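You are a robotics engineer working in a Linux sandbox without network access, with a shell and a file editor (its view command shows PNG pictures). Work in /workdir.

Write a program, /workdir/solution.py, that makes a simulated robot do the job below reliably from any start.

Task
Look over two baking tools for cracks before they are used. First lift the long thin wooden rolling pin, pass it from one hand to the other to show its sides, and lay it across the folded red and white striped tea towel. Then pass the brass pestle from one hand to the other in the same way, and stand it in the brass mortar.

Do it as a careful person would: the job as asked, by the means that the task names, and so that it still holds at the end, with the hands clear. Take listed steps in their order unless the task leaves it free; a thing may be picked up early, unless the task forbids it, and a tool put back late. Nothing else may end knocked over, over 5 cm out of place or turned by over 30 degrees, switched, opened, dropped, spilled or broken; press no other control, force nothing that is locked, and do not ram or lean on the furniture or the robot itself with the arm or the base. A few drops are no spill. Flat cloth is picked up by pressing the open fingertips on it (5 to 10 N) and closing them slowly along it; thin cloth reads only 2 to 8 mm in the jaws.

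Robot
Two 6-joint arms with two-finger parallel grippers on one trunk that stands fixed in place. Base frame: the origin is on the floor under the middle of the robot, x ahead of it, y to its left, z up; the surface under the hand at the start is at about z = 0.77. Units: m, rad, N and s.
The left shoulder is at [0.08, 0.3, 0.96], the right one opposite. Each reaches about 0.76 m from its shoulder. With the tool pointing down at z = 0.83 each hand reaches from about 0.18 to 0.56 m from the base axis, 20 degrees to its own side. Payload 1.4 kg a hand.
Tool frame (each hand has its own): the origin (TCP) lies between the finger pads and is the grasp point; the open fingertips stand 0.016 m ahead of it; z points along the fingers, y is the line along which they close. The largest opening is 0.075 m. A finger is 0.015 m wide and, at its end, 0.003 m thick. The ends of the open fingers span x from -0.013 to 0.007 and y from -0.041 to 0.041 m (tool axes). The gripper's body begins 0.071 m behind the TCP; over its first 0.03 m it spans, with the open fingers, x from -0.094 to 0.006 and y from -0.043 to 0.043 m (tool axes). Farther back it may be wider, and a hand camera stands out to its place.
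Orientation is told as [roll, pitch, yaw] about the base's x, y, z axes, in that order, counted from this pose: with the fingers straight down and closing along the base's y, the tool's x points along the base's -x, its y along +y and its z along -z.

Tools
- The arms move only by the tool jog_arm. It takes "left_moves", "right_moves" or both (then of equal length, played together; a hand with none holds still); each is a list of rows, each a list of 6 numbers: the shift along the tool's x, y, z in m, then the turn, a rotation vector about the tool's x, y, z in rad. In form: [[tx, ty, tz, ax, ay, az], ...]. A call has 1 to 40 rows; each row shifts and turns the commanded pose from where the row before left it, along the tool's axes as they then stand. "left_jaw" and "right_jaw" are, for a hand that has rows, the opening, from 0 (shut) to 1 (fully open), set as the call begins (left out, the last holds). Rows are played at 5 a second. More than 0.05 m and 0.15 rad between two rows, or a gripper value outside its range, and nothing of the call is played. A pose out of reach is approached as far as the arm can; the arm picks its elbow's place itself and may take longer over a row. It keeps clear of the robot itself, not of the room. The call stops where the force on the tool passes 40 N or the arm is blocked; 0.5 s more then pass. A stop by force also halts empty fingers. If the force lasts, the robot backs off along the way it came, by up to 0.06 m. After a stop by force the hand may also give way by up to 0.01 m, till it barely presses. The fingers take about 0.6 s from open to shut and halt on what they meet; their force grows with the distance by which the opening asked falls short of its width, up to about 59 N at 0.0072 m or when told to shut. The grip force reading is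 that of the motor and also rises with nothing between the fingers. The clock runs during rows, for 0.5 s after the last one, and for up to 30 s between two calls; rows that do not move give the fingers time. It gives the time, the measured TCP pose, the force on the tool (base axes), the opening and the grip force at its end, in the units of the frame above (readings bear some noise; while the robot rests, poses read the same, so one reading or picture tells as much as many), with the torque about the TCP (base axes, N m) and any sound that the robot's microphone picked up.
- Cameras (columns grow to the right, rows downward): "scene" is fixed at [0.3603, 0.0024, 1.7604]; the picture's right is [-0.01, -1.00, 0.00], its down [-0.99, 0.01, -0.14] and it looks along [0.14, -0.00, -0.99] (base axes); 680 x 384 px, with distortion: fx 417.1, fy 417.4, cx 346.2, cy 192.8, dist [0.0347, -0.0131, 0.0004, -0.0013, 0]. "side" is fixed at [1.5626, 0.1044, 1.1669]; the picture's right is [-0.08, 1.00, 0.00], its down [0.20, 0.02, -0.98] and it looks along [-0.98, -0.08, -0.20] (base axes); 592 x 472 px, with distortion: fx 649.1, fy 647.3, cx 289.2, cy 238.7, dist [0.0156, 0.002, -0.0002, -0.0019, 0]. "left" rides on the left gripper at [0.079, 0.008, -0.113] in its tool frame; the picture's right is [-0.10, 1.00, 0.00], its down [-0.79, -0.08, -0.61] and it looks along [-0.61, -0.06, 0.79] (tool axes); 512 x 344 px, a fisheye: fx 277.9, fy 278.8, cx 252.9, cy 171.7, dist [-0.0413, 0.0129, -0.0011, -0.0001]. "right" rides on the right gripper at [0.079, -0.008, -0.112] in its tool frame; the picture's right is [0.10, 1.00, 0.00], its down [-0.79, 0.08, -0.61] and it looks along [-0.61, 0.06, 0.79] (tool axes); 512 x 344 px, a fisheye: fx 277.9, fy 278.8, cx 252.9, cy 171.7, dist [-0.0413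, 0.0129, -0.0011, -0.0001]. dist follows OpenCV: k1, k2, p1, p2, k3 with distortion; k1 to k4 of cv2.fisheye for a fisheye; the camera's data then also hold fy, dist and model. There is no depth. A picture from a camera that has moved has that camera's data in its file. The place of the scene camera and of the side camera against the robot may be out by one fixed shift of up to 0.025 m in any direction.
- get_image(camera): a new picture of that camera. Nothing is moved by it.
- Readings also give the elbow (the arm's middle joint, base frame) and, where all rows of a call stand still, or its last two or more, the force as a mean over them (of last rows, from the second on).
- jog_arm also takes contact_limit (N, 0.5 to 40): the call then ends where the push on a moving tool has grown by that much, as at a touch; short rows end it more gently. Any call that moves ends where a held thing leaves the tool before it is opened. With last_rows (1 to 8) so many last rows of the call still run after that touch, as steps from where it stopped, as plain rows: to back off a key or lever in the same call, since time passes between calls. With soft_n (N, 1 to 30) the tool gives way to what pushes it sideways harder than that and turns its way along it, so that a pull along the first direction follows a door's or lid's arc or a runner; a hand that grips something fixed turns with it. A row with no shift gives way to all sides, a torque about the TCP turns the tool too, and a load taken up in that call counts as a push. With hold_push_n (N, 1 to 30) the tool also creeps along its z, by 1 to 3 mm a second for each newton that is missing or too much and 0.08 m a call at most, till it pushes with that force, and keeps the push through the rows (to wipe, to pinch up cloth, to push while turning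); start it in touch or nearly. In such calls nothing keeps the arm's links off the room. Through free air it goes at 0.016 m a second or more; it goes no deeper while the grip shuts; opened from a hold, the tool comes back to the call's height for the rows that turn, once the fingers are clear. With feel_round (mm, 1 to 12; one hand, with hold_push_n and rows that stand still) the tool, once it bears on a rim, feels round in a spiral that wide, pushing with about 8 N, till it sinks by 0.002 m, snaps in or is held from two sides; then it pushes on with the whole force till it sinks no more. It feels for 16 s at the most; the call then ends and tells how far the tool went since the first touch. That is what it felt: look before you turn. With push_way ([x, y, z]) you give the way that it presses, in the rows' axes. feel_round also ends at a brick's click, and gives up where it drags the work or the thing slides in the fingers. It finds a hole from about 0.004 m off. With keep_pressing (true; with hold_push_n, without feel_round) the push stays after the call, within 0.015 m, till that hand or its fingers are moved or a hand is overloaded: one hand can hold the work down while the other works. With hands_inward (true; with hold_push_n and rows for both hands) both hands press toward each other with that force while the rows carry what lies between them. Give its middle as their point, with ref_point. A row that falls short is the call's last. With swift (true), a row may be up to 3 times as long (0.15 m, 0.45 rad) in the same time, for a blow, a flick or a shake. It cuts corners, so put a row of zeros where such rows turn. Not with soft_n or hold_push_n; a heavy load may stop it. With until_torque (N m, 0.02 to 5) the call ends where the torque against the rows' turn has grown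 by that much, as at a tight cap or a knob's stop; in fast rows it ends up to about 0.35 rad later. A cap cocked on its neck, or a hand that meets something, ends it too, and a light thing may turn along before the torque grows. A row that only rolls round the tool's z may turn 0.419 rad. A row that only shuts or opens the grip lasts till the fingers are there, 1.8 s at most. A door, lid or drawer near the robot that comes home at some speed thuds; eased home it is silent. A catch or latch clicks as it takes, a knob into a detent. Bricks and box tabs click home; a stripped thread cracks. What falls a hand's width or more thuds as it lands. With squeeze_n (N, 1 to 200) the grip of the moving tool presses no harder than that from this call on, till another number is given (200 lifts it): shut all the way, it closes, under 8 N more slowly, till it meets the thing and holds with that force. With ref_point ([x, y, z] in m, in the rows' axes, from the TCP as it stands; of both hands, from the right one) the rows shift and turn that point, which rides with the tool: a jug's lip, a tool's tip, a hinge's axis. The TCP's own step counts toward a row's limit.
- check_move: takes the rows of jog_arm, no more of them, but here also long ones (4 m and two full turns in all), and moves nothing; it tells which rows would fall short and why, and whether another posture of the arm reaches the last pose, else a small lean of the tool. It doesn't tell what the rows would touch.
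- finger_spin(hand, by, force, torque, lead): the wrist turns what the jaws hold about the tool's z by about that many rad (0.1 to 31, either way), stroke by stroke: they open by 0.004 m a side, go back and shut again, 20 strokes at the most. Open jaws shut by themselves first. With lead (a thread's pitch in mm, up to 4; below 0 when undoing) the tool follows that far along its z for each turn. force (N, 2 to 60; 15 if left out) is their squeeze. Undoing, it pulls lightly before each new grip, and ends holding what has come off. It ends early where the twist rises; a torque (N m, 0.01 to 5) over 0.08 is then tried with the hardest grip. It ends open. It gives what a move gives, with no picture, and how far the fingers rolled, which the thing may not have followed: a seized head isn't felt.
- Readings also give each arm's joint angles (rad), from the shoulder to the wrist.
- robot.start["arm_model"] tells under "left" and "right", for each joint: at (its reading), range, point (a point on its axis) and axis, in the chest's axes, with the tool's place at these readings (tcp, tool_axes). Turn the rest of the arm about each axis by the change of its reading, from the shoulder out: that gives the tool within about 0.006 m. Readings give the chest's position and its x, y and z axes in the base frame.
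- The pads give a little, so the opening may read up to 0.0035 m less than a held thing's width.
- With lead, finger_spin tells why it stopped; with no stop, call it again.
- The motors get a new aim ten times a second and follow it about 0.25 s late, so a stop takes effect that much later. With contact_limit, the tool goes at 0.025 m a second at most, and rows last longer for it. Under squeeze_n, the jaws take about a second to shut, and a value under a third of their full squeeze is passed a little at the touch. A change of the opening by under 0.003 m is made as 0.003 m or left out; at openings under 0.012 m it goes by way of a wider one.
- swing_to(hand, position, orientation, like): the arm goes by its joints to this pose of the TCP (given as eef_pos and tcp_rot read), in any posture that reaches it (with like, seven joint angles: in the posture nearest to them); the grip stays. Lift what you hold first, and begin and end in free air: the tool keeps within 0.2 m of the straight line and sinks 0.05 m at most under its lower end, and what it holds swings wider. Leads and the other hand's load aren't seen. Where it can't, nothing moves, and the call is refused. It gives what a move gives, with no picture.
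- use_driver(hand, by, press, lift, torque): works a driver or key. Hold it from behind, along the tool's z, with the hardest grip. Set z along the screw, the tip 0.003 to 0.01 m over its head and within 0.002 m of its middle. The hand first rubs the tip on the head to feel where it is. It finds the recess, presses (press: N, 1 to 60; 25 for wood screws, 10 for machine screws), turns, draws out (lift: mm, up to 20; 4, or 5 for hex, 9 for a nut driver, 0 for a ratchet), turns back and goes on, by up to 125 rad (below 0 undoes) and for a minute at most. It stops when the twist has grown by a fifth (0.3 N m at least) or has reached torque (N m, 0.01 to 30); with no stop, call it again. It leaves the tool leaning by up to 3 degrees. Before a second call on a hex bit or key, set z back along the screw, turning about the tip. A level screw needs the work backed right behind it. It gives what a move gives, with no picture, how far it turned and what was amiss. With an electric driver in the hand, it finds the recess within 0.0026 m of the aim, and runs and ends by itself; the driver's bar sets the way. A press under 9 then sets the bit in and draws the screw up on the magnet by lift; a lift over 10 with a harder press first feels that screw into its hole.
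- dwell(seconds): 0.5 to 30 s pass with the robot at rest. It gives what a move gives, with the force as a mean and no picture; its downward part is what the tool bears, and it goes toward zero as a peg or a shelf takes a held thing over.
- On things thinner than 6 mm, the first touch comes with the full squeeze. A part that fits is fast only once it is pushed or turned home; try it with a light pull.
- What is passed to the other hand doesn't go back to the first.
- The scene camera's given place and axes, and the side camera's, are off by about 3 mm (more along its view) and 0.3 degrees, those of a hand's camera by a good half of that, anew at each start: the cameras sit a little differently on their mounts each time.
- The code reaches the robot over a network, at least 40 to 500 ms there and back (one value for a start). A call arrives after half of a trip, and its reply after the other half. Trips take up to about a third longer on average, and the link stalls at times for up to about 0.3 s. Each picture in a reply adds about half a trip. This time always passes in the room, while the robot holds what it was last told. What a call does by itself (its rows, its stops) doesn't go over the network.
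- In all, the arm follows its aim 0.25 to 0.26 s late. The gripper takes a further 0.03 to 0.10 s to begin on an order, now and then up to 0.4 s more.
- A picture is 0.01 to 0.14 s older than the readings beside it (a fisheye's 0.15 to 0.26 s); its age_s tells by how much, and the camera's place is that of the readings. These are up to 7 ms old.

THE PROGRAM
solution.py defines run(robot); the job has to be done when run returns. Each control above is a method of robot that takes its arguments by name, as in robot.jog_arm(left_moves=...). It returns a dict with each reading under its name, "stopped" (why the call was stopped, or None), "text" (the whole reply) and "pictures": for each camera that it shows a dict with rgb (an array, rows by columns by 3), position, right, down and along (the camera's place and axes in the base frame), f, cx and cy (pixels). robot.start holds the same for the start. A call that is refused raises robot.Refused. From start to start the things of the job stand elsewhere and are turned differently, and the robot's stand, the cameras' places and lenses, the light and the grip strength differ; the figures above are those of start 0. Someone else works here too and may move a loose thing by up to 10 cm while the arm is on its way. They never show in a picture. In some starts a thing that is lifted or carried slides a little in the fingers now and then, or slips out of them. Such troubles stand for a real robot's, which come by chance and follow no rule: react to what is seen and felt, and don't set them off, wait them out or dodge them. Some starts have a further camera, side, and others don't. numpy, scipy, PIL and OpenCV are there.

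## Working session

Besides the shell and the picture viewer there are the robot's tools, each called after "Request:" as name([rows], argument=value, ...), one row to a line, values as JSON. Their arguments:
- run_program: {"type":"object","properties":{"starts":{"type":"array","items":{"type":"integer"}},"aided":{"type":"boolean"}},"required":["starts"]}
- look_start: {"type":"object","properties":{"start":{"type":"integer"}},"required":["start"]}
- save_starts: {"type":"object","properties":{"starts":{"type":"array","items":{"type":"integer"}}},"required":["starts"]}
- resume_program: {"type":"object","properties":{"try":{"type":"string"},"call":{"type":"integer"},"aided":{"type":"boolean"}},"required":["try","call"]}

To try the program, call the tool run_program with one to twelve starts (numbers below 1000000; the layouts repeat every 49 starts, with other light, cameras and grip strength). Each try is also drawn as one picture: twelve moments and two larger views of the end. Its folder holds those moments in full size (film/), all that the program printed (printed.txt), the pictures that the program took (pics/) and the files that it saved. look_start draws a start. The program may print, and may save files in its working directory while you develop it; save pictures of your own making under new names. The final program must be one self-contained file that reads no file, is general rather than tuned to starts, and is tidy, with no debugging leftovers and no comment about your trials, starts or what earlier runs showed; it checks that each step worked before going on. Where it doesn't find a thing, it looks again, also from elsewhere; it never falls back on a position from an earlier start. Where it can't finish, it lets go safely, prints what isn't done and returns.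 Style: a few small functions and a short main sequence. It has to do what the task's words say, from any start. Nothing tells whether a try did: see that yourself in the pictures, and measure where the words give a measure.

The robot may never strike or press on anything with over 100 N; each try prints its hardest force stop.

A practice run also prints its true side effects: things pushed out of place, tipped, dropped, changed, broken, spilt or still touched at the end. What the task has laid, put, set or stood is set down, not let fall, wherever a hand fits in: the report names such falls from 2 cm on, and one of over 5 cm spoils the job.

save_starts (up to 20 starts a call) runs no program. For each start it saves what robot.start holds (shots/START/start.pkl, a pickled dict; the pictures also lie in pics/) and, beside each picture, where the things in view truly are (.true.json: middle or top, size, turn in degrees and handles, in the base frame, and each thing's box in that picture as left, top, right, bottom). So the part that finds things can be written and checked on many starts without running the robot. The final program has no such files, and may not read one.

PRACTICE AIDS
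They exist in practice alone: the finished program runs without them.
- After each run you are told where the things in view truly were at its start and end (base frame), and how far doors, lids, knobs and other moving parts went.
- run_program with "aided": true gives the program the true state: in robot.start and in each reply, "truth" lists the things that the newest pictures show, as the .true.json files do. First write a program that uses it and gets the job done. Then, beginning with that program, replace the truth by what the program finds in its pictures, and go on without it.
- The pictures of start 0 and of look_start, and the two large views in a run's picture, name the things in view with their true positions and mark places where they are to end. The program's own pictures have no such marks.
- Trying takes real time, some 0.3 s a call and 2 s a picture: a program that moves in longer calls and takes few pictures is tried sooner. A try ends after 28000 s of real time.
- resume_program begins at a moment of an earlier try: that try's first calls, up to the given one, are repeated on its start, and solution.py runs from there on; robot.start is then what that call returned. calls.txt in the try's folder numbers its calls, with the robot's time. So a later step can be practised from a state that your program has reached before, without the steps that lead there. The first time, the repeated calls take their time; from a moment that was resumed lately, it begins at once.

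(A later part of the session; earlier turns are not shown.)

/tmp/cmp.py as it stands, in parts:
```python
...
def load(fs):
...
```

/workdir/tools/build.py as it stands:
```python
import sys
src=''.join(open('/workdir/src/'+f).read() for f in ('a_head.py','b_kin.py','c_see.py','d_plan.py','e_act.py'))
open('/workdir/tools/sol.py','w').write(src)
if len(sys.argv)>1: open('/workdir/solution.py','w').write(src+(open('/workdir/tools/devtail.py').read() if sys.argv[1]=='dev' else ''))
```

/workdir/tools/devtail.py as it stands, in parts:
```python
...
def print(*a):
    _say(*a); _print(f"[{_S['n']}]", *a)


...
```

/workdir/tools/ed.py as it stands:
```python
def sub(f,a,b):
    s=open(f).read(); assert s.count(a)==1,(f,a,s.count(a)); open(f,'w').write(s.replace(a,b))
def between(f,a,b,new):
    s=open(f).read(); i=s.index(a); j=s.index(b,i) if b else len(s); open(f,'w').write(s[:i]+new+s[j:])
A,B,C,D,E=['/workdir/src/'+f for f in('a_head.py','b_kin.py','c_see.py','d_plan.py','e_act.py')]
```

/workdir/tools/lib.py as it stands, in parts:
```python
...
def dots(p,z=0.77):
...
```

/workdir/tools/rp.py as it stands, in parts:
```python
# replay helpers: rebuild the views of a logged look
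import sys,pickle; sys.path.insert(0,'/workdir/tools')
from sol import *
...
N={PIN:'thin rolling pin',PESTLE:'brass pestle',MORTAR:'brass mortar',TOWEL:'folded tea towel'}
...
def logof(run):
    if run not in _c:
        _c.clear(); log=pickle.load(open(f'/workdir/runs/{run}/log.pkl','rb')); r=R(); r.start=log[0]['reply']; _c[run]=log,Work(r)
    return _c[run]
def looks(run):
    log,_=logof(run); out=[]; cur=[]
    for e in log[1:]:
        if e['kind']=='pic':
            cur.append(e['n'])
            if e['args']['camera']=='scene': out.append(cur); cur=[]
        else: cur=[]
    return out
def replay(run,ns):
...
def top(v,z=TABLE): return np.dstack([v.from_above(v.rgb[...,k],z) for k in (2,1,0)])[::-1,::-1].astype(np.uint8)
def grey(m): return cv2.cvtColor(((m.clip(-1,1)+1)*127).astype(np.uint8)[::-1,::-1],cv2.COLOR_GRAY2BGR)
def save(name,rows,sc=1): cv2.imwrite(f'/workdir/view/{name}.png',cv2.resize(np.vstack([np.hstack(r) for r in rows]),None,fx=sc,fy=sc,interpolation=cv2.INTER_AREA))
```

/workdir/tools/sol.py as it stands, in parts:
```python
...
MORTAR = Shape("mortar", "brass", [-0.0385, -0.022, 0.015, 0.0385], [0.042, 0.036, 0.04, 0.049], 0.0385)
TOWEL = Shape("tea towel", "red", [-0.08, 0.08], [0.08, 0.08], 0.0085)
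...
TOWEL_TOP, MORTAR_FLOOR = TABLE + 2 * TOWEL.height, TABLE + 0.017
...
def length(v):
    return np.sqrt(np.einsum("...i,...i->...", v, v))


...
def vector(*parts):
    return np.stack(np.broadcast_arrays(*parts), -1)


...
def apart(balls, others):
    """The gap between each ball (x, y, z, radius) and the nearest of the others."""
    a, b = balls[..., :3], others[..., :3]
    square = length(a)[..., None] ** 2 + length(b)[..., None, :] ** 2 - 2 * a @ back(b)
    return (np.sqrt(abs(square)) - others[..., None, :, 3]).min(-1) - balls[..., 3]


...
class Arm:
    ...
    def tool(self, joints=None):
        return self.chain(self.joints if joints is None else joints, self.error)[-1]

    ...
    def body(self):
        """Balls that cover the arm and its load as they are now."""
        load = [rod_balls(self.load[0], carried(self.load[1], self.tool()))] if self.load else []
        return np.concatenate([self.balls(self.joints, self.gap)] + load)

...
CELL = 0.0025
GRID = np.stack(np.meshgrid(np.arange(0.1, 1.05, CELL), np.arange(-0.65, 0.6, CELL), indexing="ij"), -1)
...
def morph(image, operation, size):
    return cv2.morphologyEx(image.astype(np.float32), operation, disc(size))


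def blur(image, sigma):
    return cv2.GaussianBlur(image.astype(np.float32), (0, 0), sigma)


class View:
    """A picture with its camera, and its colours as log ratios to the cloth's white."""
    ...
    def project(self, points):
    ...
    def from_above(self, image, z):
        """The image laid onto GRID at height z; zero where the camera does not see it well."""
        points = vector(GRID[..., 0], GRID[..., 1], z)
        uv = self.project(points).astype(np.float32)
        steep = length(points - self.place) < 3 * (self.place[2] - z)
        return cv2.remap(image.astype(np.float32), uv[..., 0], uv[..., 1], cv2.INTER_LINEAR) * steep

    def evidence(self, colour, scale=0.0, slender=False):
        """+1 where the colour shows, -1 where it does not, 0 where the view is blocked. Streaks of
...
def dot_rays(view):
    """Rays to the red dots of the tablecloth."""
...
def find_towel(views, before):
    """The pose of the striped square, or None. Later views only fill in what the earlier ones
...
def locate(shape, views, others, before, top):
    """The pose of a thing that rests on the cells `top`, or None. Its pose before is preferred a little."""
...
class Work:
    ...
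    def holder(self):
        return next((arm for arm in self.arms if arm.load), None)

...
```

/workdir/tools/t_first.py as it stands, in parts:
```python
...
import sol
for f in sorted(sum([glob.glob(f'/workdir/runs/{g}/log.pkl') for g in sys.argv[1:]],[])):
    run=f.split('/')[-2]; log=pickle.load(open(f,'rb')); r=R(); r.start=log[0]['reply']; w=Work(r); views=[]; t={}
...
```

Request:
run_program(starts=[1993,2004,2005,2006,2007,2940,2942,2945,2947,2948,2949,2950], aided=true)

```text
start 1993: the program ran to its end; ended at 214 s after 86 calls; force stops 0; side effects: none; picture: runs/021_start1993/film.png
truly, at the start (base frame, m): thin rolling pin middle [0.467, 0.054, 0.781], turned -125.0 degrees; folded tea towel middle [0.49, -0.319, 0.778], turned 31.0 degrees; brass pestle middle [0.63, -0.007, 0.784], turned 45.0 degrees; brass mortar middle [0.643, -0.232, 0.808], turned -122.0 degrees; side stand middle [3.944, 1.498, 0.36], turned -45.0 degrees; paste bowl middle [0.495, -0.566, 0.795], turned 45.0 degrees; bean pot middle [0.651, -0.467, 0.8], turned 45.0 degrees; small steel bowl middle [0.75, -0.368, 0.79], turned 45.0 degrees; sponge middle [0.198, -0.622, 0.786]; red pepper middle [0.332, -0.677, 0.789], turned 50.0 degrees; red pepper middle [0.367, -0.711, 0.789], turned 47.0 degrees; tea spoon middle [0.665, -0.608, 0.772], turned 45.0 degrees; garlic clove middle [0.771, -0.146, 0.777], turned 125.0 degrees
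truly, at the end (base frame, m): thin rolling pin middle [0.484, -0.318, 0.797], turned 115.0 degrees; folded tea towel middle [0.49, -0.319, 0.778], turned 31.0 degrees; brass pestle middle [0.646, -0.235, 0.865], turned -19.0 degrees; brass mortar middle [0.643, -0.232, 0.808], turned -122.0 degrees; side stand middle [3.944, 1.498, 0.36], turned -45.0 degrees; sponge middle [0.198, -0.622, 0.786]; paste bowl middle [0.495, -0.566, 0.795], turned 45.0 degrees; red pepper middle [0.332, -0.677, 0.789], turned 50.0 degrees; red pepper middle [0.367, -0.711, 0.789], turned 47.0 degrees; red pepper middle [0.279, -0.731, 0.789], turned 44.0 degrees; enamel tray middle [0.339, -0.738, 0.78], turned 45.0 degrees; bean pot middle [0.651, -0.467, 0.8], turned 45.0 degrees; red pepper middle [0.4, -0.746, 0.789], turned 47.0 degrees; red pepper middle [0.314, -0.764, 0.789], turned 44.0 degrees; red pepper middle [0.348, -0.798, 0.789], turned 39.0 degrees
truly, parts that move: coffee mill crank turns from 0 (shut) to 360 (open) degrees: -0 at the start, -0 to -0 on the way, -0 at the end
calls 86 time 212.5 cpu 46

start 2004: the program ran to its end; ended at 204 s after 80 calls; force stops 0; side effects: none; picture: runs/021_start2004/film.png
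truly, at the start (base frame, m): thin rolling pin middle [0.457, 0.042, 0.781], turned -103.0 degrees; folded tea towel middle [0.585, -0.199, 0.778], turned -146.0 degrees; brass pestle middle [0.7, 0.134, 0.784], turned 45.0 degrees; brass mortar middle [0.728, -0.04, 0.808], turned -120.0 degrees; side stand middle [4.015, 1.639, 0.36], turned -45.0 degrees; paste bowl middle [0.566, -0.424, 0.795], turned 45.0 degrees; sponge middle [0.269, -0.481, 0.786]; red pepper middle [0.403, -0.536, 0.789], turned 50.0 degrees; red pepper middle [0.437, -0.57, 0.789], turned 47.0 degrees; red pepper middle [0.349, -0.59, 0.789], turned 44.0 degrees; enamel tray middle [0.41, -0.597, 0.78], turned 45.0 degrees; red pepper middle [0.47, -0.604, 0.789], turned 47.0 degrees; red pepper middle [0.385, -0.622, 0.789], turned 44.0 degrees; bean pot middle [0.721, -0.325, 0.8], turned 45.0 degrees; red pepper middle [0.419, -0.656, 0.789], turned 39.0 degrees; tea spoon middle [0.735, -0.467, 0.772], turned 45.0 degrees
truly, at the end (base frame, m): thin rolling pin middle [0.585, -0.191, 0.797], turned 111.0 degrees; folded tea towel middle [0.585, -0.199, 0.778], turned -146.0 degrees; brass pestle middle [0.728, -0.04, 0.865], turned -30.0 degrees; brass mortar middle [0.728, -0.04, 0.808], turned -120.0 degrees; side stand middle [4.015, 1.639, 0.36], turned -45.0 degrees; sponge middle [0.269, -0.481, 0.786]; red pepper middle [0.403, -0.536, 0.789], turned 50.0 degrees; red pepper middle [0.349, -0.59, 0.789], turned 44.0 degrees; red pepper middle [0.437, -0.57, 0.789], turned 47.0 degrees; enamel tray middle [0.41, -0.597, 0.78], turned 45.0 degrees; red pepper middle [0.385, -0.622, 0.789], turned 44.0 degrees; paste bowl middle [0.566, -0.424, 0.795], turned 45.0 degrees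; red pepper middle [0.47, -0.604, 0.789], turned 47.0 degrees; red pepper middle [0.419, -0.656, 0.789], turned 39.0 degrees
calls 80 time 203.9 cpu 54

start 2005: the program ran to its end; ended at 218 s after 81 calls; force stops 0; side effects: none; picture: runs/021_start2005/film.png
truly, at the start (base frame, m): thin rolling pin middle [0.501, 0.065, 0.781], turned 45.0 degrees; folded tea towel middle [0.585, -0.085, 0.778], turned -37.0 degrees; brass pestle middle [0.665, 0.098, 0.784], turned 45.0 degrees; brass mortar middle [0.741, -0.005, 0.808], turned 45.0 degrees; side stand middle [3.98, 1.604, 0.36], turned -45.0 degrees; paste bowl middle [0.53, -0.46, 0.795], turned 45.0 degrees; red pepper middle [0.368, -0.571, 0.789], turned 50.0 degrees; sponge middle [0.233, -0.516, 0.786]; bean pot middle [0.686, -0.361, 0.8], turned 45.0 degrees; red pepper middle [0.402, -0.605, 0.789], turned 47.0 degrees; red pepper middle [0.314, -0.625, 0.789], turned 44.0 degrees; enamel tray middle [0.375, -0.632, 0.78], turned 45.0 degrees; red pepper middle [0.435, -0.64, 0.789], turned 47.0 degrees; red pepper middle [0.349, -0.658, 0.789], turned 44.0 degrees; tea spoon middle [0.7, -0.502, 0.772], turned 45.0 degrees; red pepper middle [0.383, -0.692, 0.789], turned 39.0 degrees
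truly, at the end (base frame, m): thin rolling pin middle [0.568, -0.076, 0.797], turned 140.0 degrees; folded tea towel middle [0.586, -0.085, 0.778], turned -37.0 degrees; brass pestle middle [0.742, -0.006, 0.865], turned -38.0 degrees; brass mortar middle [0.741, -0.005, 0.808], turned 45.0 degrees; side stand middle [3.98, 1.604, 0.36], turned -45.0 degrees; sponge middle [0.233, -0.516, 0.786]; red pepper middle [0.368, -0.571, 0.789], turned 50.0 degrees; red pepper middle [0.314, -0.625, 0.789], turned 44.0 degrees; red pepper middle [0.402, -0.605, 0.789], turned 47.0 degrees; paste bowl middle [0.53, -0.46, 0.795], turned 45.0 degrees; enamel tray middle [0.375, -0.632, 0.78], turned 45.0 degrees; red pepper middle [0.349, -0.658, 0.789], turned 44.0 degrees; red pepper middle [0.435, -0.64, 0.789], turned 47.0 degrees; red pepper middle [0.383, -0.692, 0.789], turned 39.0 degrees; bean pot middle [0.686, -0.361, 0.8], turned 45.0 degrees
calls 81 time 216.1 cpu 48

start 2006: the program ran to its end; ended at 208 s after 81 calls; force stops 0; side effects: none; picture: runs/021_start2006/film.png
truly, at the start (base frame, m): thin rolling pin middle [0.422, 0.07, 0.781], turned 36.0 degrees; folded tea towel middle [0.531, -0.185, 0.778], turned -104.0 degrees; brass pestle middle [0.7, 0.134, 0.784], turned 45.0 degrees; brass mortar middle [0.709, -0.06, 0.808], turned 13.0 degrees; side stand middle [4.015, 1.639, 0.36], turned -45.0 degrees; paste bowl middle [0.566, -0.424, 0.795], turned 45.0 degrees; sponge middle [0.269, -0.481, 0.786]; red pepper middle [0.403, -0.536, 0.789], turned 50.0 degrees; red pepper middle [0.437, -0.57, 0.789], turned 47.0 degrees; red pepper middle [0.349, -0.59, 0.789], turned 44.0 degrees; enamel tray middle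 [0.41, -0.597, 0.78], turned 45.0 degrees; red pepper middle [0.47, -0.604, 0.789], turned 47.0 degrees; red pepper middle [0.385, -0.622, 0.789], turned 44.0 degrees; bean pot middle [0.721, -0.325, 0.8], turned 45.0 degrees; red pepper middle [0.419, -0.656, 0.789], turned 39.0 degrees; tea spoon middle [0.735, -0.467, 0.772], turned 45.0 degrees
truly, at the end (base frame, m): thin rolling pin middle [0.527, -0.183, 0.797], turned 162.0 degrees; folded tea towel middle [0.531, -0.185, 0.778], turned -104.0 degrees; brass pestle middle [0.71, -0.059, 0.865], turned -65.0 degrees; brass mortar middle [0.709, -0.06, 0.808], turned 13.0 degrees; side stand middle [4.015, 1.639, 0.36], turned -45.0 degrees; sponge middle [0.269, -0.481, 0.786]; red pepper middle [0.403, -0.536, 0.789], turned 50.0 degrees; red pepper middle [0.349, -0.59, 0.789], turned 44.0 degrees; red pepper middle [0.437, -0.57, 0.789], turned 47.0 degrees; enamel tray middle [0.41, -0.597, 0.78], turned 45.0 degrees; red pepper middle [0.385, -0.622, 0.789], turned 44.0 degrees; paste bowl middle [0.566, -0.424, 0.795], turned 45.0 degrees; red pepper middle [0.47, -0.604, 0.789], turned 47.0 degrees; red pepper middle [0.419, -0.656, 0.789], turned 39.0 degrees
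calls 81 time 206.3 cpu 50

start 2007: the program ran to its end; ended at 224 s after 81 calls; force stops 0; side effects: none; picture: runs/021_start2007/film.png
truly, at the start (base frame, m): thin rolling pin middle [0.465, 0.03, 0.781], turned 45.0 degrees; folded tea towel middle [0.492, -0.222, 0.778], turned -106.0 degrees; brass pestle middle [0.63, 0.063, 0.784], turned 45.0 degrees; brass mortar middle [0.686, -0.132, 0.808], turned -178.0 degrees; side stand middle [3.944, 1.568, 0.36], turned -45.0 degrees; paste bowl middle [0.495, -0.495, 0.795], turned 45.0 degrees; bean pot middle [0.651, -0.396, 0.8], turned 45.0 degrees; red pepper middle [0.332, -0.607, 0.789], turned 50.0 degrees; sponge middle [0.198, -0.552, 0.786]; red pepper middle [0.367, -0.64, 0.789], turned 47.0 degrees; small steel bowl middle [0.75, -0.297, 0.79], turned 45.0 degrees; tea spoon middle [0.665, -0.538, 0.772], turned 45.0 degrees; red pepper middle [0.4, -0.675, 0.789], turned 47.0 degrees; enamel tray middle [0.339, -0.668, 0.78], turned 45.0 degrees
truly, at the end (base frame, m): thin rolling pin middle [0.491, -0.216, 0.797], turned -102.0 degrees; folded tea towel middle [0.492, -0.222, 0.778], turned -106.0 degrees; brass pestle middle [0.686, -0.133, 0.865], turned -29.0 degrees; brass mortar middle [0.686, -0.132, 0.808], turned -178.0 degrees; side stand middle [3.944, 1.568, 0.36], turned -45.0 degrees; sponge middle [0.198, -0.552, 0.786]; red pepper middle [0.332, -0.607, 0.789], turned 50.0 degrees; paste bowl middle [0.495, -0.495, 0.795], turned 45.0 degrees; red pepper middle [0.367, -0.64, 0.789], turned 47.0 degrees; red pepper middle [0.279, -0.66, 0.789], turned 44.0 degrees; enamel tray middle [0.339, -0.668, 0.78], turned 45.0 degrees; red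 pepper middle [0.4, -0.675, 0.789], turned 47.0 degrees; red pepper middle [0.314, -0.693, 0.789], turned 44.0 degrees; red pepper middle [0.348, -0.727, 0.789], turned 39.0 degrees; bean pot middle [0.651, -0.396, 0.8], turned 45.0 degrees; tea spoon middle [0.665, -0.538, 0.772], turned 45.0 degrees
truly, parts that move: coffee mill crank turns from 0 (shut) to 360 (open) degrees: -0 at the start, -0 to -0 on the way, -0 at the end
calls 81 time 221.5 cpu 49

start 2940: the program ran to its end; ended at 233 s after 83 calls; force stops 0; side effects: none; picture: runs/021_start2940/film.png
truly, at the start (base frame, m): thin rolling pin middle [0.467, 0.111, 0.781], turned 54.0 degrees; folded tea towel middle [0.456, -0.158, 0.778], turned -127.0 degrees; brass pestle middle [0.7, 0.134, 0.784], turned 45.0 degrees; brass mortar middle [0.677, -0.008, 0.808], turned -122.0 degrees; side stand middle [4.015, 1.639, 0.36], turned -45.0 degrees; paste bowl middle [0.566, -0.424, 0.795], turned 45.0 degrees; sponge middle [0.269, -0.481, 0.786]; red pepper middle [0.403, -0.536, 0.789], turned 50.0 degrees; red pepper middle [0.437, -0.57, 0.789], turned 47.0 degrees; red pepper middle [0.349, -0.59, 0.789], turned 44.0 degrees; enamel tray middle [0.41, -0.597, 0.78], turned 45.0 degrees; red pepper middle [0.47, -0.604, 0.789], turned 47.0 degrees; bean pot middle [0.721, -0.325, 0.8], turned 45.0 degrees; red pepper middle [0.385, -0.622, 0.789], turned 44.0 degrees; red pepper middle [0.419, -0.656, 0.789], turned 39.0 degrees; tea spoon middle [0.735, -0.467, 0.772], turned 45.0 degrees
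truly, at the end (base frame, m): thin rolling pin middle [0.459, -0.159, 0.797], turned 146.0 degrees; folded tea towel middle [0.456, -0.158, 0.778], turned -127.0 degrees; brass pestle middle [0.681, -0.009, 0.865], turned -34.0 degrees; brass mortar middle [0.677, -0.008, 0.808], turned -122.0 degrees; side stand middle [4.015, 1.639, 0.36], turned -45.0 degrees; sponge middle [0.269, -0.481, 0.786]; red pepper middle [0.403, -0.536, 0.789], turned 50.0 degrees; red pepper middle [0.349, -0.59, 0.789], turned 44.0 degrees; red pepper middle [0.437, -0.57, 0.789], turned 47.0 degrees; enamel tray middle [0.41, -0.597, 0.78], turned 45.0 degrees; red pepper middle [0.385, -0.622, 0.789], turned 44.0 degrees; paste bowl middle [0.566, -0.424, 0.795], turned 45.0 degrees; red pepper middle [0.47, -0.604, 0.789], turned 47.0 degrees; red pepper middle [0.419, -0.656, 0.789], turned 39.0 degrees
calls 83 time 230.2 cpu 50

start 2942: the program ran to its end; ended at 304 s after 127 calls; force stops 0; side effects: none; picture: runs/021_start2942/film.png
truly, at the start (base frame, m): thin rolling pin middle [0.465, 0.03, 0.781], turned 45.0 degrees; folded tea towel middle [0.549, -0.226, 0.778], turned 108.0 degrees; brass pestle middle [0.63, 0.063, 0.784], turned 45.0 degrees; brass mortar middle [0.705, -0.041, 0.808], turned 45.0 degrees; side stand middle [3.944, 1.568, 0.36], turned -45.0 degrees; paste bowl middle [0.495, -0.495, 0.795], turned 45.0 degrees; bean pot middle [0.651, -0.396, 0.8], turned 45.0 degrees; red pepper middle [0.332, -0.607, 0.789], turned 50.0 degrees; sponge middle [0.198, -0.552, 0.786]; red pepper middle [0.367, -0.64, 0.789], turned 47.0 degrees; small steel bowl middle [0.75, -0.297, 0.79], turned 45.0 degrees; tea spoon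 middle [0.665, -0.538, 0.772], turned 45.0 degrees; red pepper middle [0.4, -0.675, 0.789], turned 47.0 degrees; enamel tray middle [0.339, -0.668, 0.78], turned 45.0 degrees; red pepper middle [0.279, -0.66, 0.789], turned 44.0 degrees; red pepper middle [0.314, -0.693, 0.789], turned 44.0 degrees
truly, at the end (base frame, m): thin rolling pin middle [0.542, -0.212, 0.797], turned 102.0 degrees; folded tea towel middle [0.549, -0.225, 0.778], turned 108.0 degrees; brass pestle middle [0.705, -0.043, 0.865], turned -17.0 degrees; brass mortar middle [0.705, -0.041, 0.808], turned 45.0 degrees; side stand middle [3.944, 1.568, 0.36], turned -45.0 degrees; sponge middle [0.198, -0.552, 0.786]; red pepper middle [0.332, -0.607, 0.789], turned 50.0 degrees; paste bowl middle [0.495, -0.495, 0.795], turned 45.0 degrees; red pepper middle [0.367, -0.64, 0.789], turned 47.0 degrees; red pepper middle [0.279, -0.66, 0.789], turned 44.0 degrees; enamel tray middle [0.339, -0.668, 0.78], turned 45.0 degrees; red pepper middle [0.4, -0.675, 0.789], turned 47.0 degrees; red pepper middle [0.314, -0.693, 0.789], turned 44.0 degrees; red pepper middle [0.348, -0.727, 0.789], turned 39.0 degrees; bean pot middle [0.651, -0.396, 0.8], turned 45.0 degrees; tea spoon middle [0.665, -0.538, 0.772], turned 45.0 degrees
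[31] Trouble: the tea towel is no longer where it was
[47] Trouble: the tea towel is not to be seen
calls 127 time 302.5 cpu 71

start 2945: the program ran to its end; ended at 204 s after 83 calls; force stops 0; side effects: none; picture: runs/021_start2945/film.png
truly, at the start (base frame, m): thin rolling pin middle [0.501, -0.006, 0.781], turned 45.0 degrees; folded tea towel middle [0.508, -0.219, 0.778], turned 105.0 degrees; brass pestle middle [0.665, 0.028, 0.784], turned 45.0 degrees; brass mortar middle [0.714, -0.165, 0.808], turned 134.0 degrees; side stand middle [3.98, 1.533, 0.36], turned -45.0 degrees; paste bowl middle [0.53, -0.53, 0.795], turned 45.0 degrees; bean pot middle [0.686, -0.431, 0.8], turned 45.0 degrees; sponge middle [0.233, -0.587, 0.786]; red pepper middle [0.368, -0.642, 0.789], turned 50.0 degrees; red pepper middle [0.402, -0.676, 0.789], turned 47.0 degrees; small steel bowl middle [0.785, -0.332, 0.79], turned 45.0 degrees; enamel tray middle [0.375, -0.703, 0.78], turned 45.0 degrees; red pepper middle [0.435, -0.711, 0.789], turned 47.0 degrees; tea spoon middle [0.7, -0.573, 0.772], turned 45.0 degrees
truly, at the end (base frame, m): thin rolling pin middle [0.507, -0.213, 0.797], turned 105.0 degrees; folded tea towel middle [0.508, -0.219, 0.778], turned 105.0 degrees; brass pestle middle [0.712, -0.166, 0.865], turned -1.0 degrees; brass mortar middle [0.714, -0.165, 0.808], turned 134.0 degrees; side stand middle [3.98, 1.533, 0.36], turned -45.0 degrees; sponge middle [0.233, -0.587, 0.786]; red pepper middle [0.368, -0.642, 0.789], turned 50.0 degrees; paste bowl middle [0.53, -0.53, 0.795], turned 45.0 degrees; red pepper middle [0.402, -0.676, 0.789], turned 47.0 degrees; red pepper middle [0.314, -0.696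, 0.789], turned 44.0 degrees; enamel tray middle [0.375, -0.703, 0.78], turned 45.0 degrees; red pepper middle [0.349, -0.728, 0.789], turned 44.0 degrees; red pepper middle [0.435, -0.711, 0.789], turned 47.0 degrees; red pepper middle [0.383, -0.762, 0.789], turned 39.0 degrees; bean pot middle [0.686, -0.431, 0.8], turned 45.0 degrees
calls 83 time 203.4 cpu 51

start 2947: the program ran to its end; ended at 212 s after 84 calls; force stops 0; side effects: none; picture: runs/021_start2947/film.png
truly, at the start (base frame, m): thin rolling pin middle [0.399, 0.144, 0.781], turned 0.0 degrees; folded tea towel middle [0.543, -0.176, 0.778], turned 23.0 degrees; brass pestle middle [0.45, 0.24, 0.784], turned 90.0 degrees; brass mortar middle [0.577, 0.22, 0.808], turned 90.0 degrees; tea glass middle [0.59, 0.45, 0.813], turned 90.0 degrees; garlic clove middle [0.648, 0.311, 0.777], turned -150.0 degrees; garlic clove middle [0.648, 0.276, 0.777], turned -170.0 degrees; garlic clove middle [0.649, 0.242, 0.777], turned 170.0 degrees; sponge middle [0.58, -0.5, 0.786]; tea glass middle [0.57, 0.54, 0.813], turned 90.0 degrees; red pepper middle [0.714, -0.444, 0.789], turned 95.0 degrees; paste bowl middle [0.75, -0.25, 0.795], turned 90.0 degrees; juice jug middle [0.751, 0.401, 0.815], turned 150.0 degrees; red pepper middle [0.714, -0.52, 0.789], turned 89.0 degrees; red pepper middle [0.762, -0.444, 0.789], turned 92.0 degrees; tea saucer middle [0.57, 0.66, 0.778], turned 124.0 degrees
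truly, at the end (base frame, m): thin rolling pin middle [0.532, -0.175, 0.797], turned -153.0 degrees; folded tea towel middle [0.543, -0.176, 0.778], turned 23.0 degrees; brass pestle middle [0.575, 0.216, 0.865], turned -32.0 degrees; brass mortar middle [0.577, 0.22, 0.808], turned 90.0 degrees; side stand middle [1.73, 3.648, 0.36], turned 0.0 degrees; tea glass middle [0.59, 0.45, 0.813], turned 90.0 degrees; tea glass middle [0.57, 0.54, 0.813], turned 90.0 degrees; sponge middle [0.58, -0.5, 0.786]; garlic clove middle [0.648, 0.311, 0.777], turned -150.0 degrees; garlic clove middle [0.648, 0.276, 0.777], turned -170.0 degrees; tea saucer middle [0.57, 0.66, 0.778], turned 124.0 degrees; garlic clove middle [0.649, 0.242, 0.777], turned 170.0 degrees
calls 84 time 210.8 cpu 54

start 2948: the program ran to its end; ended at 193 s after 77 calls; force stops 0; side effects: none; picture: runs/021_start2948/film.png
truly, at the start (base frame, m): thin rolling pin middle [0.409, 0.042, 0.781], turned 50.0 degrees; folded tea towel middle [0.501, -0.246, 0.778], turned 53.0 degrees; brass pestle middle [0.594, 0.028, 0.784], turned 45.0 degrees; brass mortar middle [0.67, -0.076, 0.808], turned 45.0 degrees; side stand middle [3.909, 1.533, 0.36], turned -45.0 degrees; paste bowl middle [0.46, -0.53, 0.795], turned 45.0 degrees; bean pot middle [0.615, -0.431, 0.8], turned 45.0 degrees; small steel bowl middle [0.714, -0.332, 0.79], turned 45.0 degrees; red pepper middle [0.297, -0.642, 0.789], turned 50.0 degrees; tea spoon middle [0.629, -0.573, 0.772], turned 45.0 degrees; sponge middle [0.163, -0.587, 0.786]; red pepper middle [0.331, -0.676, 0.789], turned 47.0 degrees; garlic clove middle [0.736, -0.111, 0.777], turned 125.0 degrees; red pepper middle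 [0.364, -0.711, 0.789], turned 47.0 degrees; enamel tray middle [0.304, -0.703, 0.78], turned 45.0 degrees; garlic clove middle [0.76, -0.086, 0.777], turned 145.0 degrees
truly, at the end (base frame, m): thin rolling pin middle [0.497, -0.243, 0.797], turned -39.0 degrees; folded tea towel middle [0.501, -0.246, 0.778], turned 53.0 degrees; brass pestle middle [0.668, -0.075, 0.865], turned -46.0 degrees; brass mortar middle [0.67, -0.076, 0.808], turned 45.0 degrees; side stand middle [3.909, 1.533, 0.36], turned -45.0 degrees; paste bowl middle [0.46, -0.53, 0.795], turned 45.0 degrees; sponge middle [0.163, -0.587, 0.786]; red pepper middle [0.297, -0.642, 0.789], turned 50.0 degrees; red pepper middle [0.331, -0.676, 0.789], turned 47.0 degrees; red pepper middle [0.243, -0.696, 0.789], turned 44.0 degrees; enamel tray middle [0.304, -0.703, 0.78], turned 45.0 degrees; bean pot middle [0.615, -0.431, 0.8], turned 45.0 degrees; red pepper middle [0.364, -0.711, 0.789], turned 47.0 degrees; red pepper middle [0.278, -0.728, 0.789], turned 44.0 degrees; red pepper middle [0.313, -0.762, 0.789], turned 39.0 degrees; tea spoon middle [0.629, -0.573, 0.772], turned 45.0 degrees
calls 77 time 192.4 cpu 54

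start 2949: the program ran to its end; ended at 201 s after 83 calls; force stops 0; side effects: none; picture: runs/021_start2949/film.png
truly, at the start (base frame, m): thin rolling pin middle [0.492, 0.017, 0.781], turned 43.0 degrees; folded tea towel middle [0.549, -0.19, 0.778], turned -49.0 degrees; brass pestle middle [0.665, 0.028, 0.784], turned 45.0 degrees; brass mortar middle [0.741, -0.076, 0.808], turned 45.0 degrees; side stand middle [3.98, 1.533, 0.36], turned -45.0 degrees; paste bowl middle [0.53, -0.53, 0.795], turned 45.0 degrees; bean pot middle [0.686, -0.431, 0.8], turned 45.0 degrees; sponge middle [0.233, -0.587, 0.786]; red pepper middle [0.368, -0.642, 0.789], turned 50.0 degrees; red pepper middle [0.402, -0.676, 0.789], turned 47.0 degrees; small steel bowl middle [0.785, -0.332, 0.79], turned 45.0 degrees; enamel tray middle [0.375, -0.703, 0.78], turned 45.0 degrees; tea spoon middle [0.7, -0.573, 0.772], turned 45.0 degrees; red pepper middle [0.435, -0.711, 0.789], turned 47.0 degrees
truly, at the end (base frame, m): thin rolling pin middle [0.547, -0.18, 0.797], turned 129.0 degrees; folded tea towel middle [0.549, -0.19, 0.778], turned -49.0 degrees; brass pestle middle [0.741, -0.075, 0.865], turned -56.0 degrees; brass mortar middle [0.741, -0.076, 0.808], turned 45.0 degrees; side stand middle [3.98, 1.533, 0.36], turned -45.0 degrees; sponge middle [0.233, -0.587, 0.786]; red pepper middle [0.368, -0.642, 0.789], turned 50.0 degrees; paste bowl middle [0.53, -0.53, 0.795], turned 45.0 degrees; red pepper middle [0.402, -0.676, 0.789], turned 47.0 degrees; red pepper middle [0.314, -0.696, 0.789], turned 44.0 degrees; enamel tray middle [0.375, -0.703, 0.78], turned 45.0 degrees; red pepper middle [0.349, -0.728, 0.789],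 turned 44.0 degrees; red pepper middle [0.435, -0.711, 0.789], turned 47.0 degrees; red pepper middle [0.383, -0.762, 0.789], turned 39.0 degrees; bean pot middle [0.686, -0.431, 0.8], turned 45.0 degrees
calls 83 time 200.1 cpu 49

start 2950: the program ran to its end; ended at 0 s after 0 calls; force stops 0; side effects: none; picture: runs/021_start2950/film.png
truly, at the start (base frame, m): thin rolling pin middle [0.515, 0.04, 0.781], turned 44.0 degrees; folded tea towel middle [0.464, -0.266, 0.778], turned -169.0 degrees; brass pestle middle [0.665, 0.028, 0.784], turned 45.0 degrees; brass mortar middle [0.653, -0.128, 0.808], turned -15.0 degrees; side stand middle [3.98, 1.533, 0.36], turned -45.0 degrees; paste bowl middle [0.53, -0.53, 0.795], turned 45.0 degrees; bean pot middle [0.686, -0.431, 0.8], turned 45.0 degrees; sponge middle [0.233, -0.587, 0.786]; red pepper middle [0.368, -0.642, 0.789], turned 50.0 degrees; red pepper middle [0.402, -0.676, 0.789], turned 47.0 degrees; small steel bowl middle [0.785, -0.332, 0.79], turned 45.0 degrees; red pepper middle [0.314, -0.696, 0.789], turned 44.0 degrees; enamel tray middle [0.375, -0.703, 0.78], turned 45.0 degrees; red pepper middle [0.435, -0.711, 0.789], turned 47.0 degrees; tea spoon middle [0.7, -0.573, 0.772], turned 45.0 degrees; red pepper middle [0.349, -0.728, 0.789], turned 44.0 degrees
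truly, at the end (base frame, m): thin rolling pin middle [0.515, 0.04, 0.781], turned 44.0 degrees; folded tea towel middle [0.464, -0.266, 0.778], turned -169.0 degrees; brass pestle middle [0.665, 0.028, 0.784], turned 45.0 degrees; brass mortar middle [0.653, -0.128, 0.808], turned -15.0 degrees; side stand middle [3.98, 1.533, 0.36], turned -45.0 degrees; paste bowl middle [0.53, -0.53, 0.795], turned 45.0 degrees; bean pot middle [0.686, -0.431, 0.8], turned 45.0 degrees; sponge middle [0.233, -0.587, 0.786]; red pepper middle [0.368, -0.642, 0.789], turned 50.0 degrees; red pepper middle [0.402, -0.676, 0.789], turned 47.0 degrees; small steel bowl middle [0.785, -0.332, 0.79], turned 45.0 degrees; red pepper middle [0.314, -0.696, 0.789], turned 44.0 degrees; enamel tray middle [0.375, -0.703, 0.78], turned 45.0 degrees; red pepper middle [0.435, -0.711, 0.789], turned 47.0 degrees; tea spoon middle [0.7, -0.573, 0.772], turned 45.0 degrees; red pepper middle [0.349, -0.728, 0.789], turned 44.0 degrees
  lhs /= scale
  lhs /= scale
 ** On entry to DLASCL parameter number  4 had an illegal value
 ** On entry to DLASCL parameter number  4 had an illegal value
 ** On entry to ZLASCL parameter number  4 had an illegal value
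 ** On entry to ZLASCL parameter number  4 had an illegal value
 ** On entry to DLASCL parameter number  5 had an illegal value
 ** On entry to ZLASCL parameter number  4 had an illegal value
[0] Traceback (most recent call last):
  File "solution.py", line 1316, in run
    _run(_Proxy(robot))
    ~~~~^^^^^^^^^^^^^^^
  File "solution.py", line 1202, in run
    work = Work(robot)
  File "solution.py", line 1303, in _work_init
    _S['work'] = w; _init(w, robot)
                    ~~~~~^^^^^^^^^^
  File "solution.py", line 897, in __init__
    self.lattice = find_lattice(View(robot.start["pictures"]["scene"]))
                   ~~~~~~~~~~~~^^^^^^^^^^^^^^^^^^^^^^^^^^^^^^^^^^^^^^^^
  File "solution.py", line 393, in find_lattice
    step, origin = np.polyfit(np.round(cells[good]), dots[good], 1)
                   ~~~~~~~~~~^^^^^^^^^^^^^^^^^^^^^^^^^^^^^^^^^^^^^^
    c, resids, rank, s = lstsq(lhs, rhs, rcond)
                         ~~~~~^^^^^^^^^^^^^^^^^
    x, resids, rank, s = _umath_linalg.lstsq(a, b, rcond,
                         ~~~~~~~~~~~~~~~~~~~^^^^^^^^^^^^^
                                             signature=signature)
                                             ^^^^^^^^^^^^^^^^^^^^
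    raise LinAlgError("SVD did not converge in Linear Least Squares")
numpy.linalg.LinAlgError: SVD did not converge in Linear Least Squares

calls 0 time 0.0 cpu 0
```

```bash
cd /workdir && export OMP_NUM_THREADS=1 && python - <<'E'
import sys; sys.path.insert(0,'tools')
from rp import *
log=pickle.load(open('runs/021_start2950/log.pkl','rb')); st=log[0]['reply']
v=View(st['pictures']['scene']); im=st['pictures']['scene']['rgb'][...,::-1].copy(); raw=im.copy()
rays=dot_rays(v); print(len(rays))
for u in v.project(v.place+rays): cv2.circle(im,tuple(int(x) for x in u),6,(0,255,0),1)
bump = morph(blur(v.red - 0.6 * np.maximum(v.yellow, 0), 0.5), cv2.MORPH_TOPHAT, 13)
b=cv2.cvtColor((bump.clip(0,1)*255).astype(np.uint8),cv2.COLOR_GRAY2BGR)
save('out',[[im,b]],1)
E
grep -v "plan_route\|fit pes" runs/021_start2942/dev.txt | cut -c1-190 | sed -n '25,62p'
```

```text
131
[ 20  47.6] fit rol m0.85
[ 20  47.6] fit rol m0.85
[ 20  47.6] check_grip left gap20.9 st-2 ln16.7 w1 off[2.7 0.8 9.2] rol[ 428 -195  902]h18 s30.6 err[-2.4 -2.1  2.1] tilt47
[ 21  53.3] slide right miss[-0.2  0.3 -3.1][ 0.2  0.6 -0.1] F[ 5.1 -2.3  1.1]
[ 22  55.8] slide right miss[-1.2  1.4  0.6][0.4 0.3 0.4] F[ 0.3 -1.   1.8]
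[ 23  57.8] clasp right gap20.9 st118 ln10.6 w1 off[-0.5  0.  -2.6] rol[ 428 -194  903]h18 s30.4 err[-2.9 -0.6  1.6] tilt47
[ 25  62.6] slide left miss[-0.4  0.2 -4.7][ 0.4  0.4 -0.1] F[ 2.7 -5.2 -0.9]
[ 26  67.6] plan_goal right 14.7 st118 ln10.6 w1 off[-0.5  0.  -2.6]
[ 29  79.2] register [ 2.3 -0.1 -2.7][-0.3 -0.1 -0. ]
[ 30  79.2] register [-1.4  5.6 -2.6][-0.  -0.4  0.1]
[ 31  79.2] fit rol m0.94
[ 31  79.2] fit rol m0.94
[ 31  79.2] check_grip right gap20.9 st117 ln10.9 w1 off[-0.4 -0.9 -2.1] rol[ 524 -225  880]h101 s-0.1 err[-1.7 -1.2  1.1] tilt84
[ 31  79.2] find tea[ 538 -223  778]h20 s0.0 err[-9.9 14.2  0.5] tilt0
[ 31  79.2] Trouble: the tea towel is no longer where it was
[ 33  87.2] register none
[ 34  87.2] register [ 0.1 -0.  -0.4][-0.2 -0.1 -0. ]
[ 35  87.2] find tea[ 538 -223  778]h20 s0.0 err[-9.9 14.2  0.5] tilt0
[ 37  92.4] register [-0.7  0.2  1.9][-0.3 -0.3  0.2]
[ 38  92.4] find tea[ 538 -223  778]h20 s0.0 err[-9.9 14.2  0.5] tilt0
[ 41 101.0] register [-1.2  1.  -1.6][ 0.2 -0.3  0.1]
[ 42 101.0] find tea[ 538 -223  778]h20 s0.0 err[-9.9 14.2  0.5] tilt0
[ 45 109.1] register [-0.8  2.9  1.6][-0.5 -0.7  0. ]
[ 46 109.1] find tea[ 538 -223  778]h20 s0.0 err[-9.9 14.2  0.5] tilt0
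[ 47 112.9] fit rol m0.51
[ 47 112.9] fit rol m0.51
[ 47 112.9] check_grip right gap20.9 st119 ln10.0 w1 off[-0.9 -1.4 -4.9] rol[ 524 -226  880]h101 s0.7 err[-0.6 -3.   1.7] tilt84
[ 47 112.9] Trouble: the tea towel is not to be seen
[ 49 119.7] slide right miss[-1.  -1.  -4.1][-0.   0.5 -0.2] F[4.8 2.2 0.1]
[ 50 119.7] register [ 3.7  5.7 -0.3][-0.6 -0.1 -1. ]
[ 51 119.7] register [-0.3  1.9  0.2][-0.1 -0.2  0.3]
[ 52 119.7] fit rol m0.74
[ 52 119.7] fit rol m0.73
[ 52 119.7] check_grip right gap20.9 st118 ln10.6 w1 off[-0.4 -1.1 -1.9] rol[ 512 -283  910]h101 s0.2 err[-2.4 -3.1  0.1] tilt83
[ 53 130.8] slide right miss[2.4 4.1 4.7][ 0.9 -0.8  0.1] F[-4.5 -5.4 -2.9]
[ 55 135.8] slide right miss[-1.   0.6 -1.1][0.  0.3 0.1] F[-3.1 -2.4  0.1]
[ 56 137.8] touch_down miss[-0.3  1.  -1.4] F[0.2 0.  0.7] right gap20.9 st118 ln10.6 w1 off[-0.4 -1.1 -1.9] rol[419 -75 790]h91 s3.0 err[-0.8  1.6  1.6] tilt84
[ 58 142.7] slide right miss[-0.4  0.8 -1.6][ 0.1 -0.2 -0.2] F[-0.1  0.8 -1.1]
```

View /workdir/view/out.png

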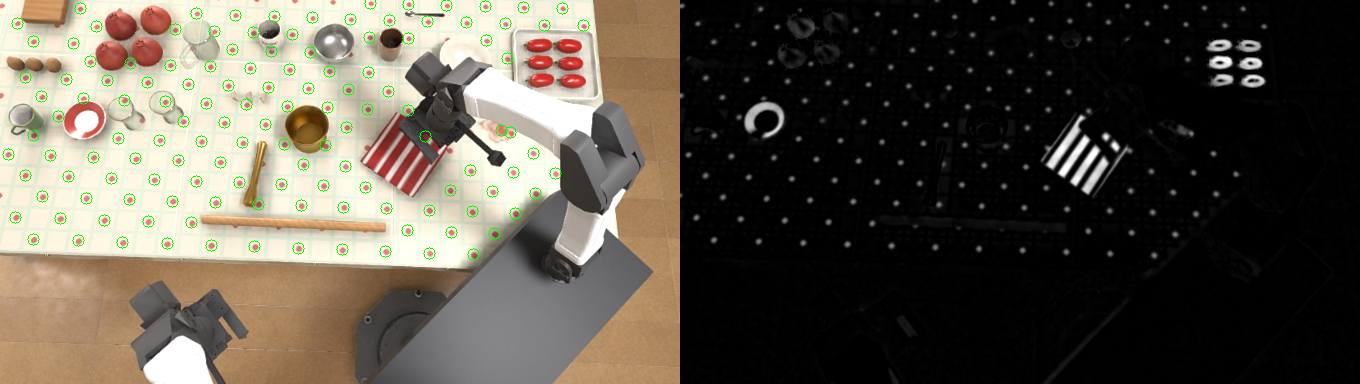

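```bash
cd /workdir && export OMP_NUM_THREADS=1 && PYTHONPATH=tools python - <<'E'
from ed import *
sub(C,"step, origin = np.polyfit(np.round(cells[good]), dots[good], 1)","step, origin = np.linalg.lstsq(vector(np.round(cells[good]), 1), dots[good], rcond=None)[0]")
E
python tools/build.py; grep "tea\[" runs/021_start2942/dev.txt | sed 's/mor.*| tea/tea/' | cut -c1-80; cat > tools/tow.py <<'E'
# tow.py run:lastPic ... : top views with the towel's evidence
import sys; sys.path.insert(0,'/workdir/tools')
from rp import *
import sol
maps=[]; _s=sol.search
def search(ev,*a):
    r=_s(ev,*a); maps.append((ev.copy(),r)); return r
sol.search=search
rows=[]
for g in sys.argv[1:]:
    run,last=g.split(':'); ns=[l for l in looks(run) if l[-1]==int(last)][0]
    w,views,t=replay(run,ns); av=[v for v in views if v.anchored]; r=find_towel(av,w.table.poses.get(TOWEL)); print(g,maps[-1][1],r)
    c=np.array(t[N[TOWEL]]['centre'])[:2]; i,j=((c-GRID[0,0])/CELL).astype(int); i,j=GRID.shape[0]-1-i,GRID.shape[1]-1-j
    crop=lambda m: cv2.resize(m[i-60:i+60,j-60:j+60],(210,210))
    row=sum([[crop(top(v,TOWEL_TOP)),crop(grey(v.from_above(v.evidence('red'),TOWEL_TOP)))] for v in av],[])
    rows.append([crop(grey(maps[-1][0]))]+row+[0*row[0]]*(6-len(row)))
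save('out',rows,1)
E
python tools/tow.py 021_start2942:7 021_start2942:31 021_start2942:35 021_start2942:38 021_start2942:42
```

```text
[  7  12.1] find tea[ 538 -223  778]h20 s0.0 err[-9.9 14.2  0.5] tilt0 | rol[462
[ 31  79.2] find tea[ 538 -223  778]h20 s0.0 err[-9.9 14.2  0.5] tilt0
[ 35  87.2] find tea[ 538 -223  778]h20 s0.0 err[-9.9 14.2  0.5] tilt0
[ 38  92.4] find tea[ 538 -223  778]h20 s0.0 err[-9.9 14.2  0.5] tilt0
[ 42 101.0] find tea[ 538 -223  778]h20 s0.0 err[-9.9 14.2  0.5] tilt0
[ 46 109.1] find tea[ 538 -223  778]h20 s0.0 err[-9.9 14.2  0.5] tilt0
[ 63 148.6] find tea[ 538 -223  778]h20 s0.0 err[-9.9 14.2  0.5] tilt0 | rol[416
[ 74 179.9] find tea[ 538 -223  778]h20 s0.0 err[-9.9 14.2  0.5] tilt0
[ 74 179.9] check_place 0.0 tea[ 538 -223  778]h20 s0.0 err[-9.9 14.2  0.5] tilt
[ 81 193.5] find tea[ 538 -223  778]h20 s0.0 err[-9.9 14.2  0.5] tilt0
[ 81 193.5] check_place 0.0 tea[ 538 -223  778]h20 s0.0 err[-9.9 14.2  0.5] tilt
[ 88 207.7] find tea[ 538 -223  778]h20 s0.0 err[-9.9 13.2  0.5] tilt0 | rol[ 53
[127 302.5] find tea[ 538 -223  778]h20 s0.0 err[-9.9 13.2  0.5] tilt0 | rol[ 53
021_start2942:7 (np.float64(0.5988489985466003), array([ 0.5, -0.2]), np.float64(0.3490658503988659)) (array([ 0.5, -0.2,  0.8]), array([0.9, 0.3, 0. ]))
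021_start2942:31 (np.float64(-0.015455109067261219), array([ 0.5, -0.2]), np.float64(0.2617993877991494)) None
021_start2942:35 (np.float64(0.04919474199414253), array([ 0.5, -0.2]), np.float64(0.3490658503988659)) None
021_start2942:38 (np.float64(0.04825436696410179), array([ 0.5, -0.2]), np.float64(0.6108652381980153)) None
021_start2942:42 (np.float64(0.046424366533756256), array([ 0.5, -0.2]), np.float64(0.5235987755982988)) None
```

View /workdir/view/out.png

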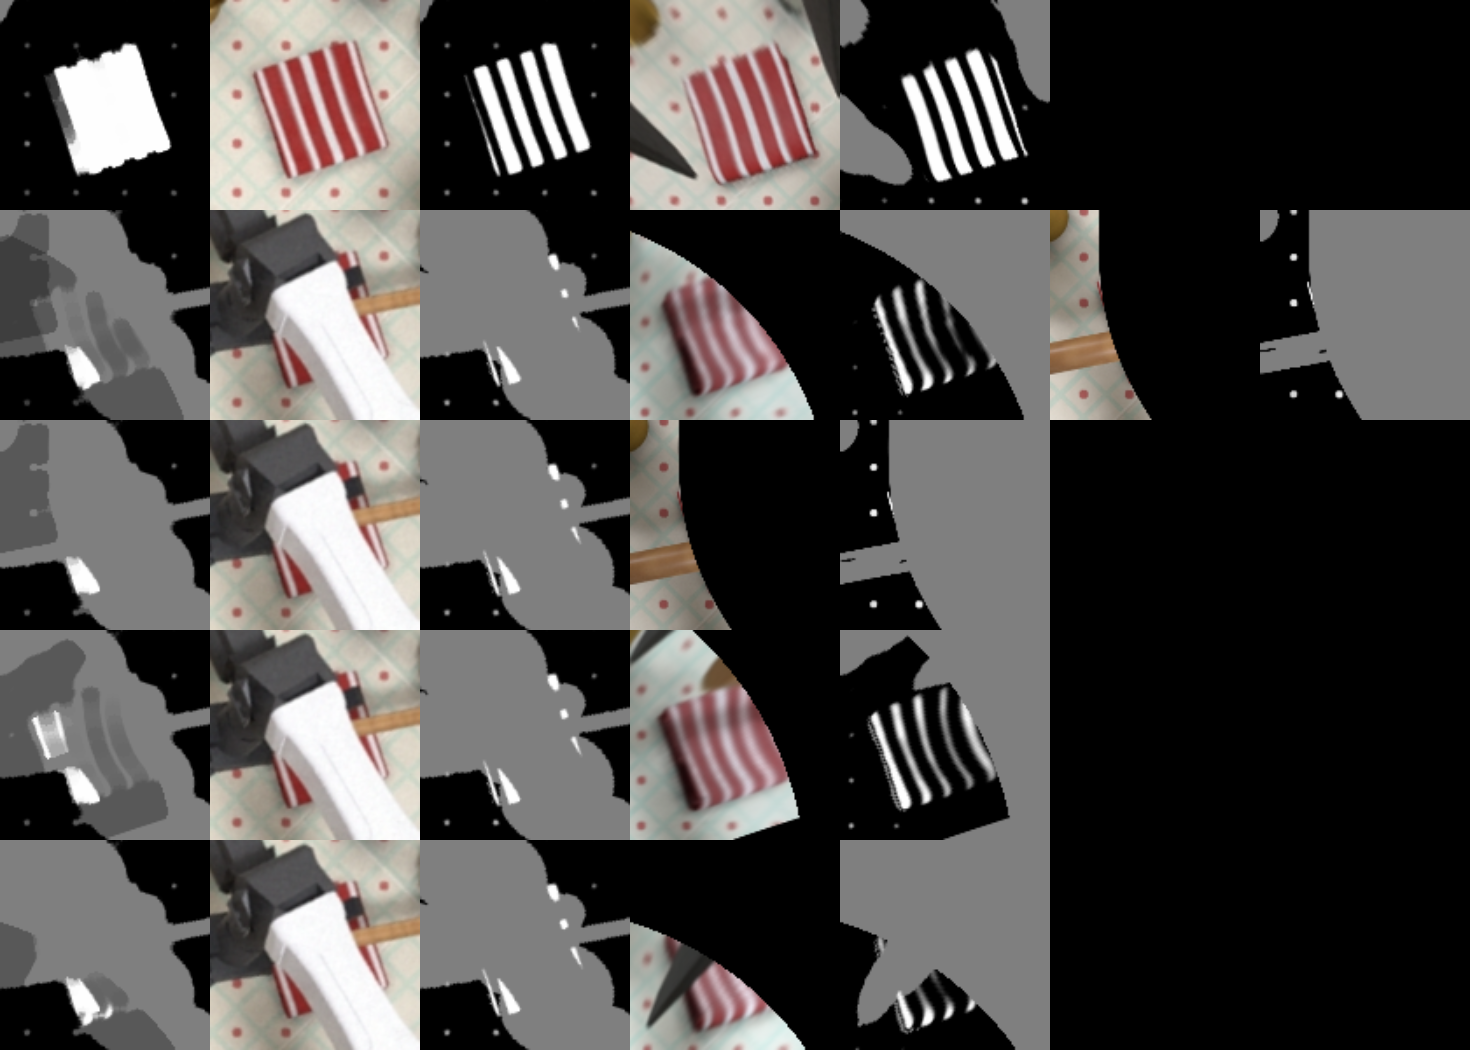

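```bash
cd /workdir && export OMP_NUM_THREADS=1 && cat > tools/t_tow_cache.py <<'E'
# cache the views of the looks that concern the towel
import sys,glob,os; sys.path.insert(0,'/workdir/tools')
from rp import *
os.makedirs('/tmp/tow',exist_ok=True)
for f in sorted(sum([glob.glob(f'/workdir/runs/{g}/log.pkl') for g in sys.argv[1:]],[])):
    run=f.split('/')[-2]
    try: L=looks(run)
    except Exception as e: continue
    log,_=logof(run); ref=None; out=[]
    for k,ns in enumerate(L):
        e=[x for x in log if x.get('n')==ns[-1]][0]; held=[l for l in e['load'] if l]
        parked=all(abs(q[1]+0.18)<0.1 for q in e['joints'])
        if not (parked or (held and held[0][0]=='rolling pin' and len(ns)==3)): continue
        w,views,t=replay(run,ns); av=[v for v in views if v.anchored]
        if ref is None: ref=(locate(MORTAR,av,{},None,1.0)[0]-t[N[MORTAR]]['centre'])*[1,1,0]
        tw=t[N[TOWEL]]; c=np.array(tw['centre'])+ref
        if held and length((w.holder().tool()[0]-c)[:2])>0.2 or held and apart(w.arms[0].body(),w.arms[1].body()).min()<0.06: continue
        for v in av:
            del v.sight,v.rgb
            v.red,v.yellow,v.light=[x.astype(np.float16) for x in (v.red,v.yellow,v.light)]
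        out.append((run,ns[-1],'first' if k==0 else 'held' if held else 'later',av,c,tw))
    pickle.dump(out[:6],open(f'/tmp/tow/{run}.pkl','wb'))
E
(python tools/t_tow_cache.py '01[6-9]*' & python tools/t_tow_cache.py '02[01]*'; wait); du -sh /tmp/tow; python - <<'E'
import pickle,sys; sys.path.insert(0,'tools')
from sol import *
print(pickle.load(open('/tmp/tow/021_start2942.pkl','rb'))[0][-1])
E
```

```text
798M	/tmp/tow
{'name': 'folded tea towel', 'centre': [0.549, -0.226, 0.778], 'size': [0.158, 0.164, 0.017], 'yaw': 108.0, 'tilt': 0, 'foot_top_z': [0.77, 0.787]}
```

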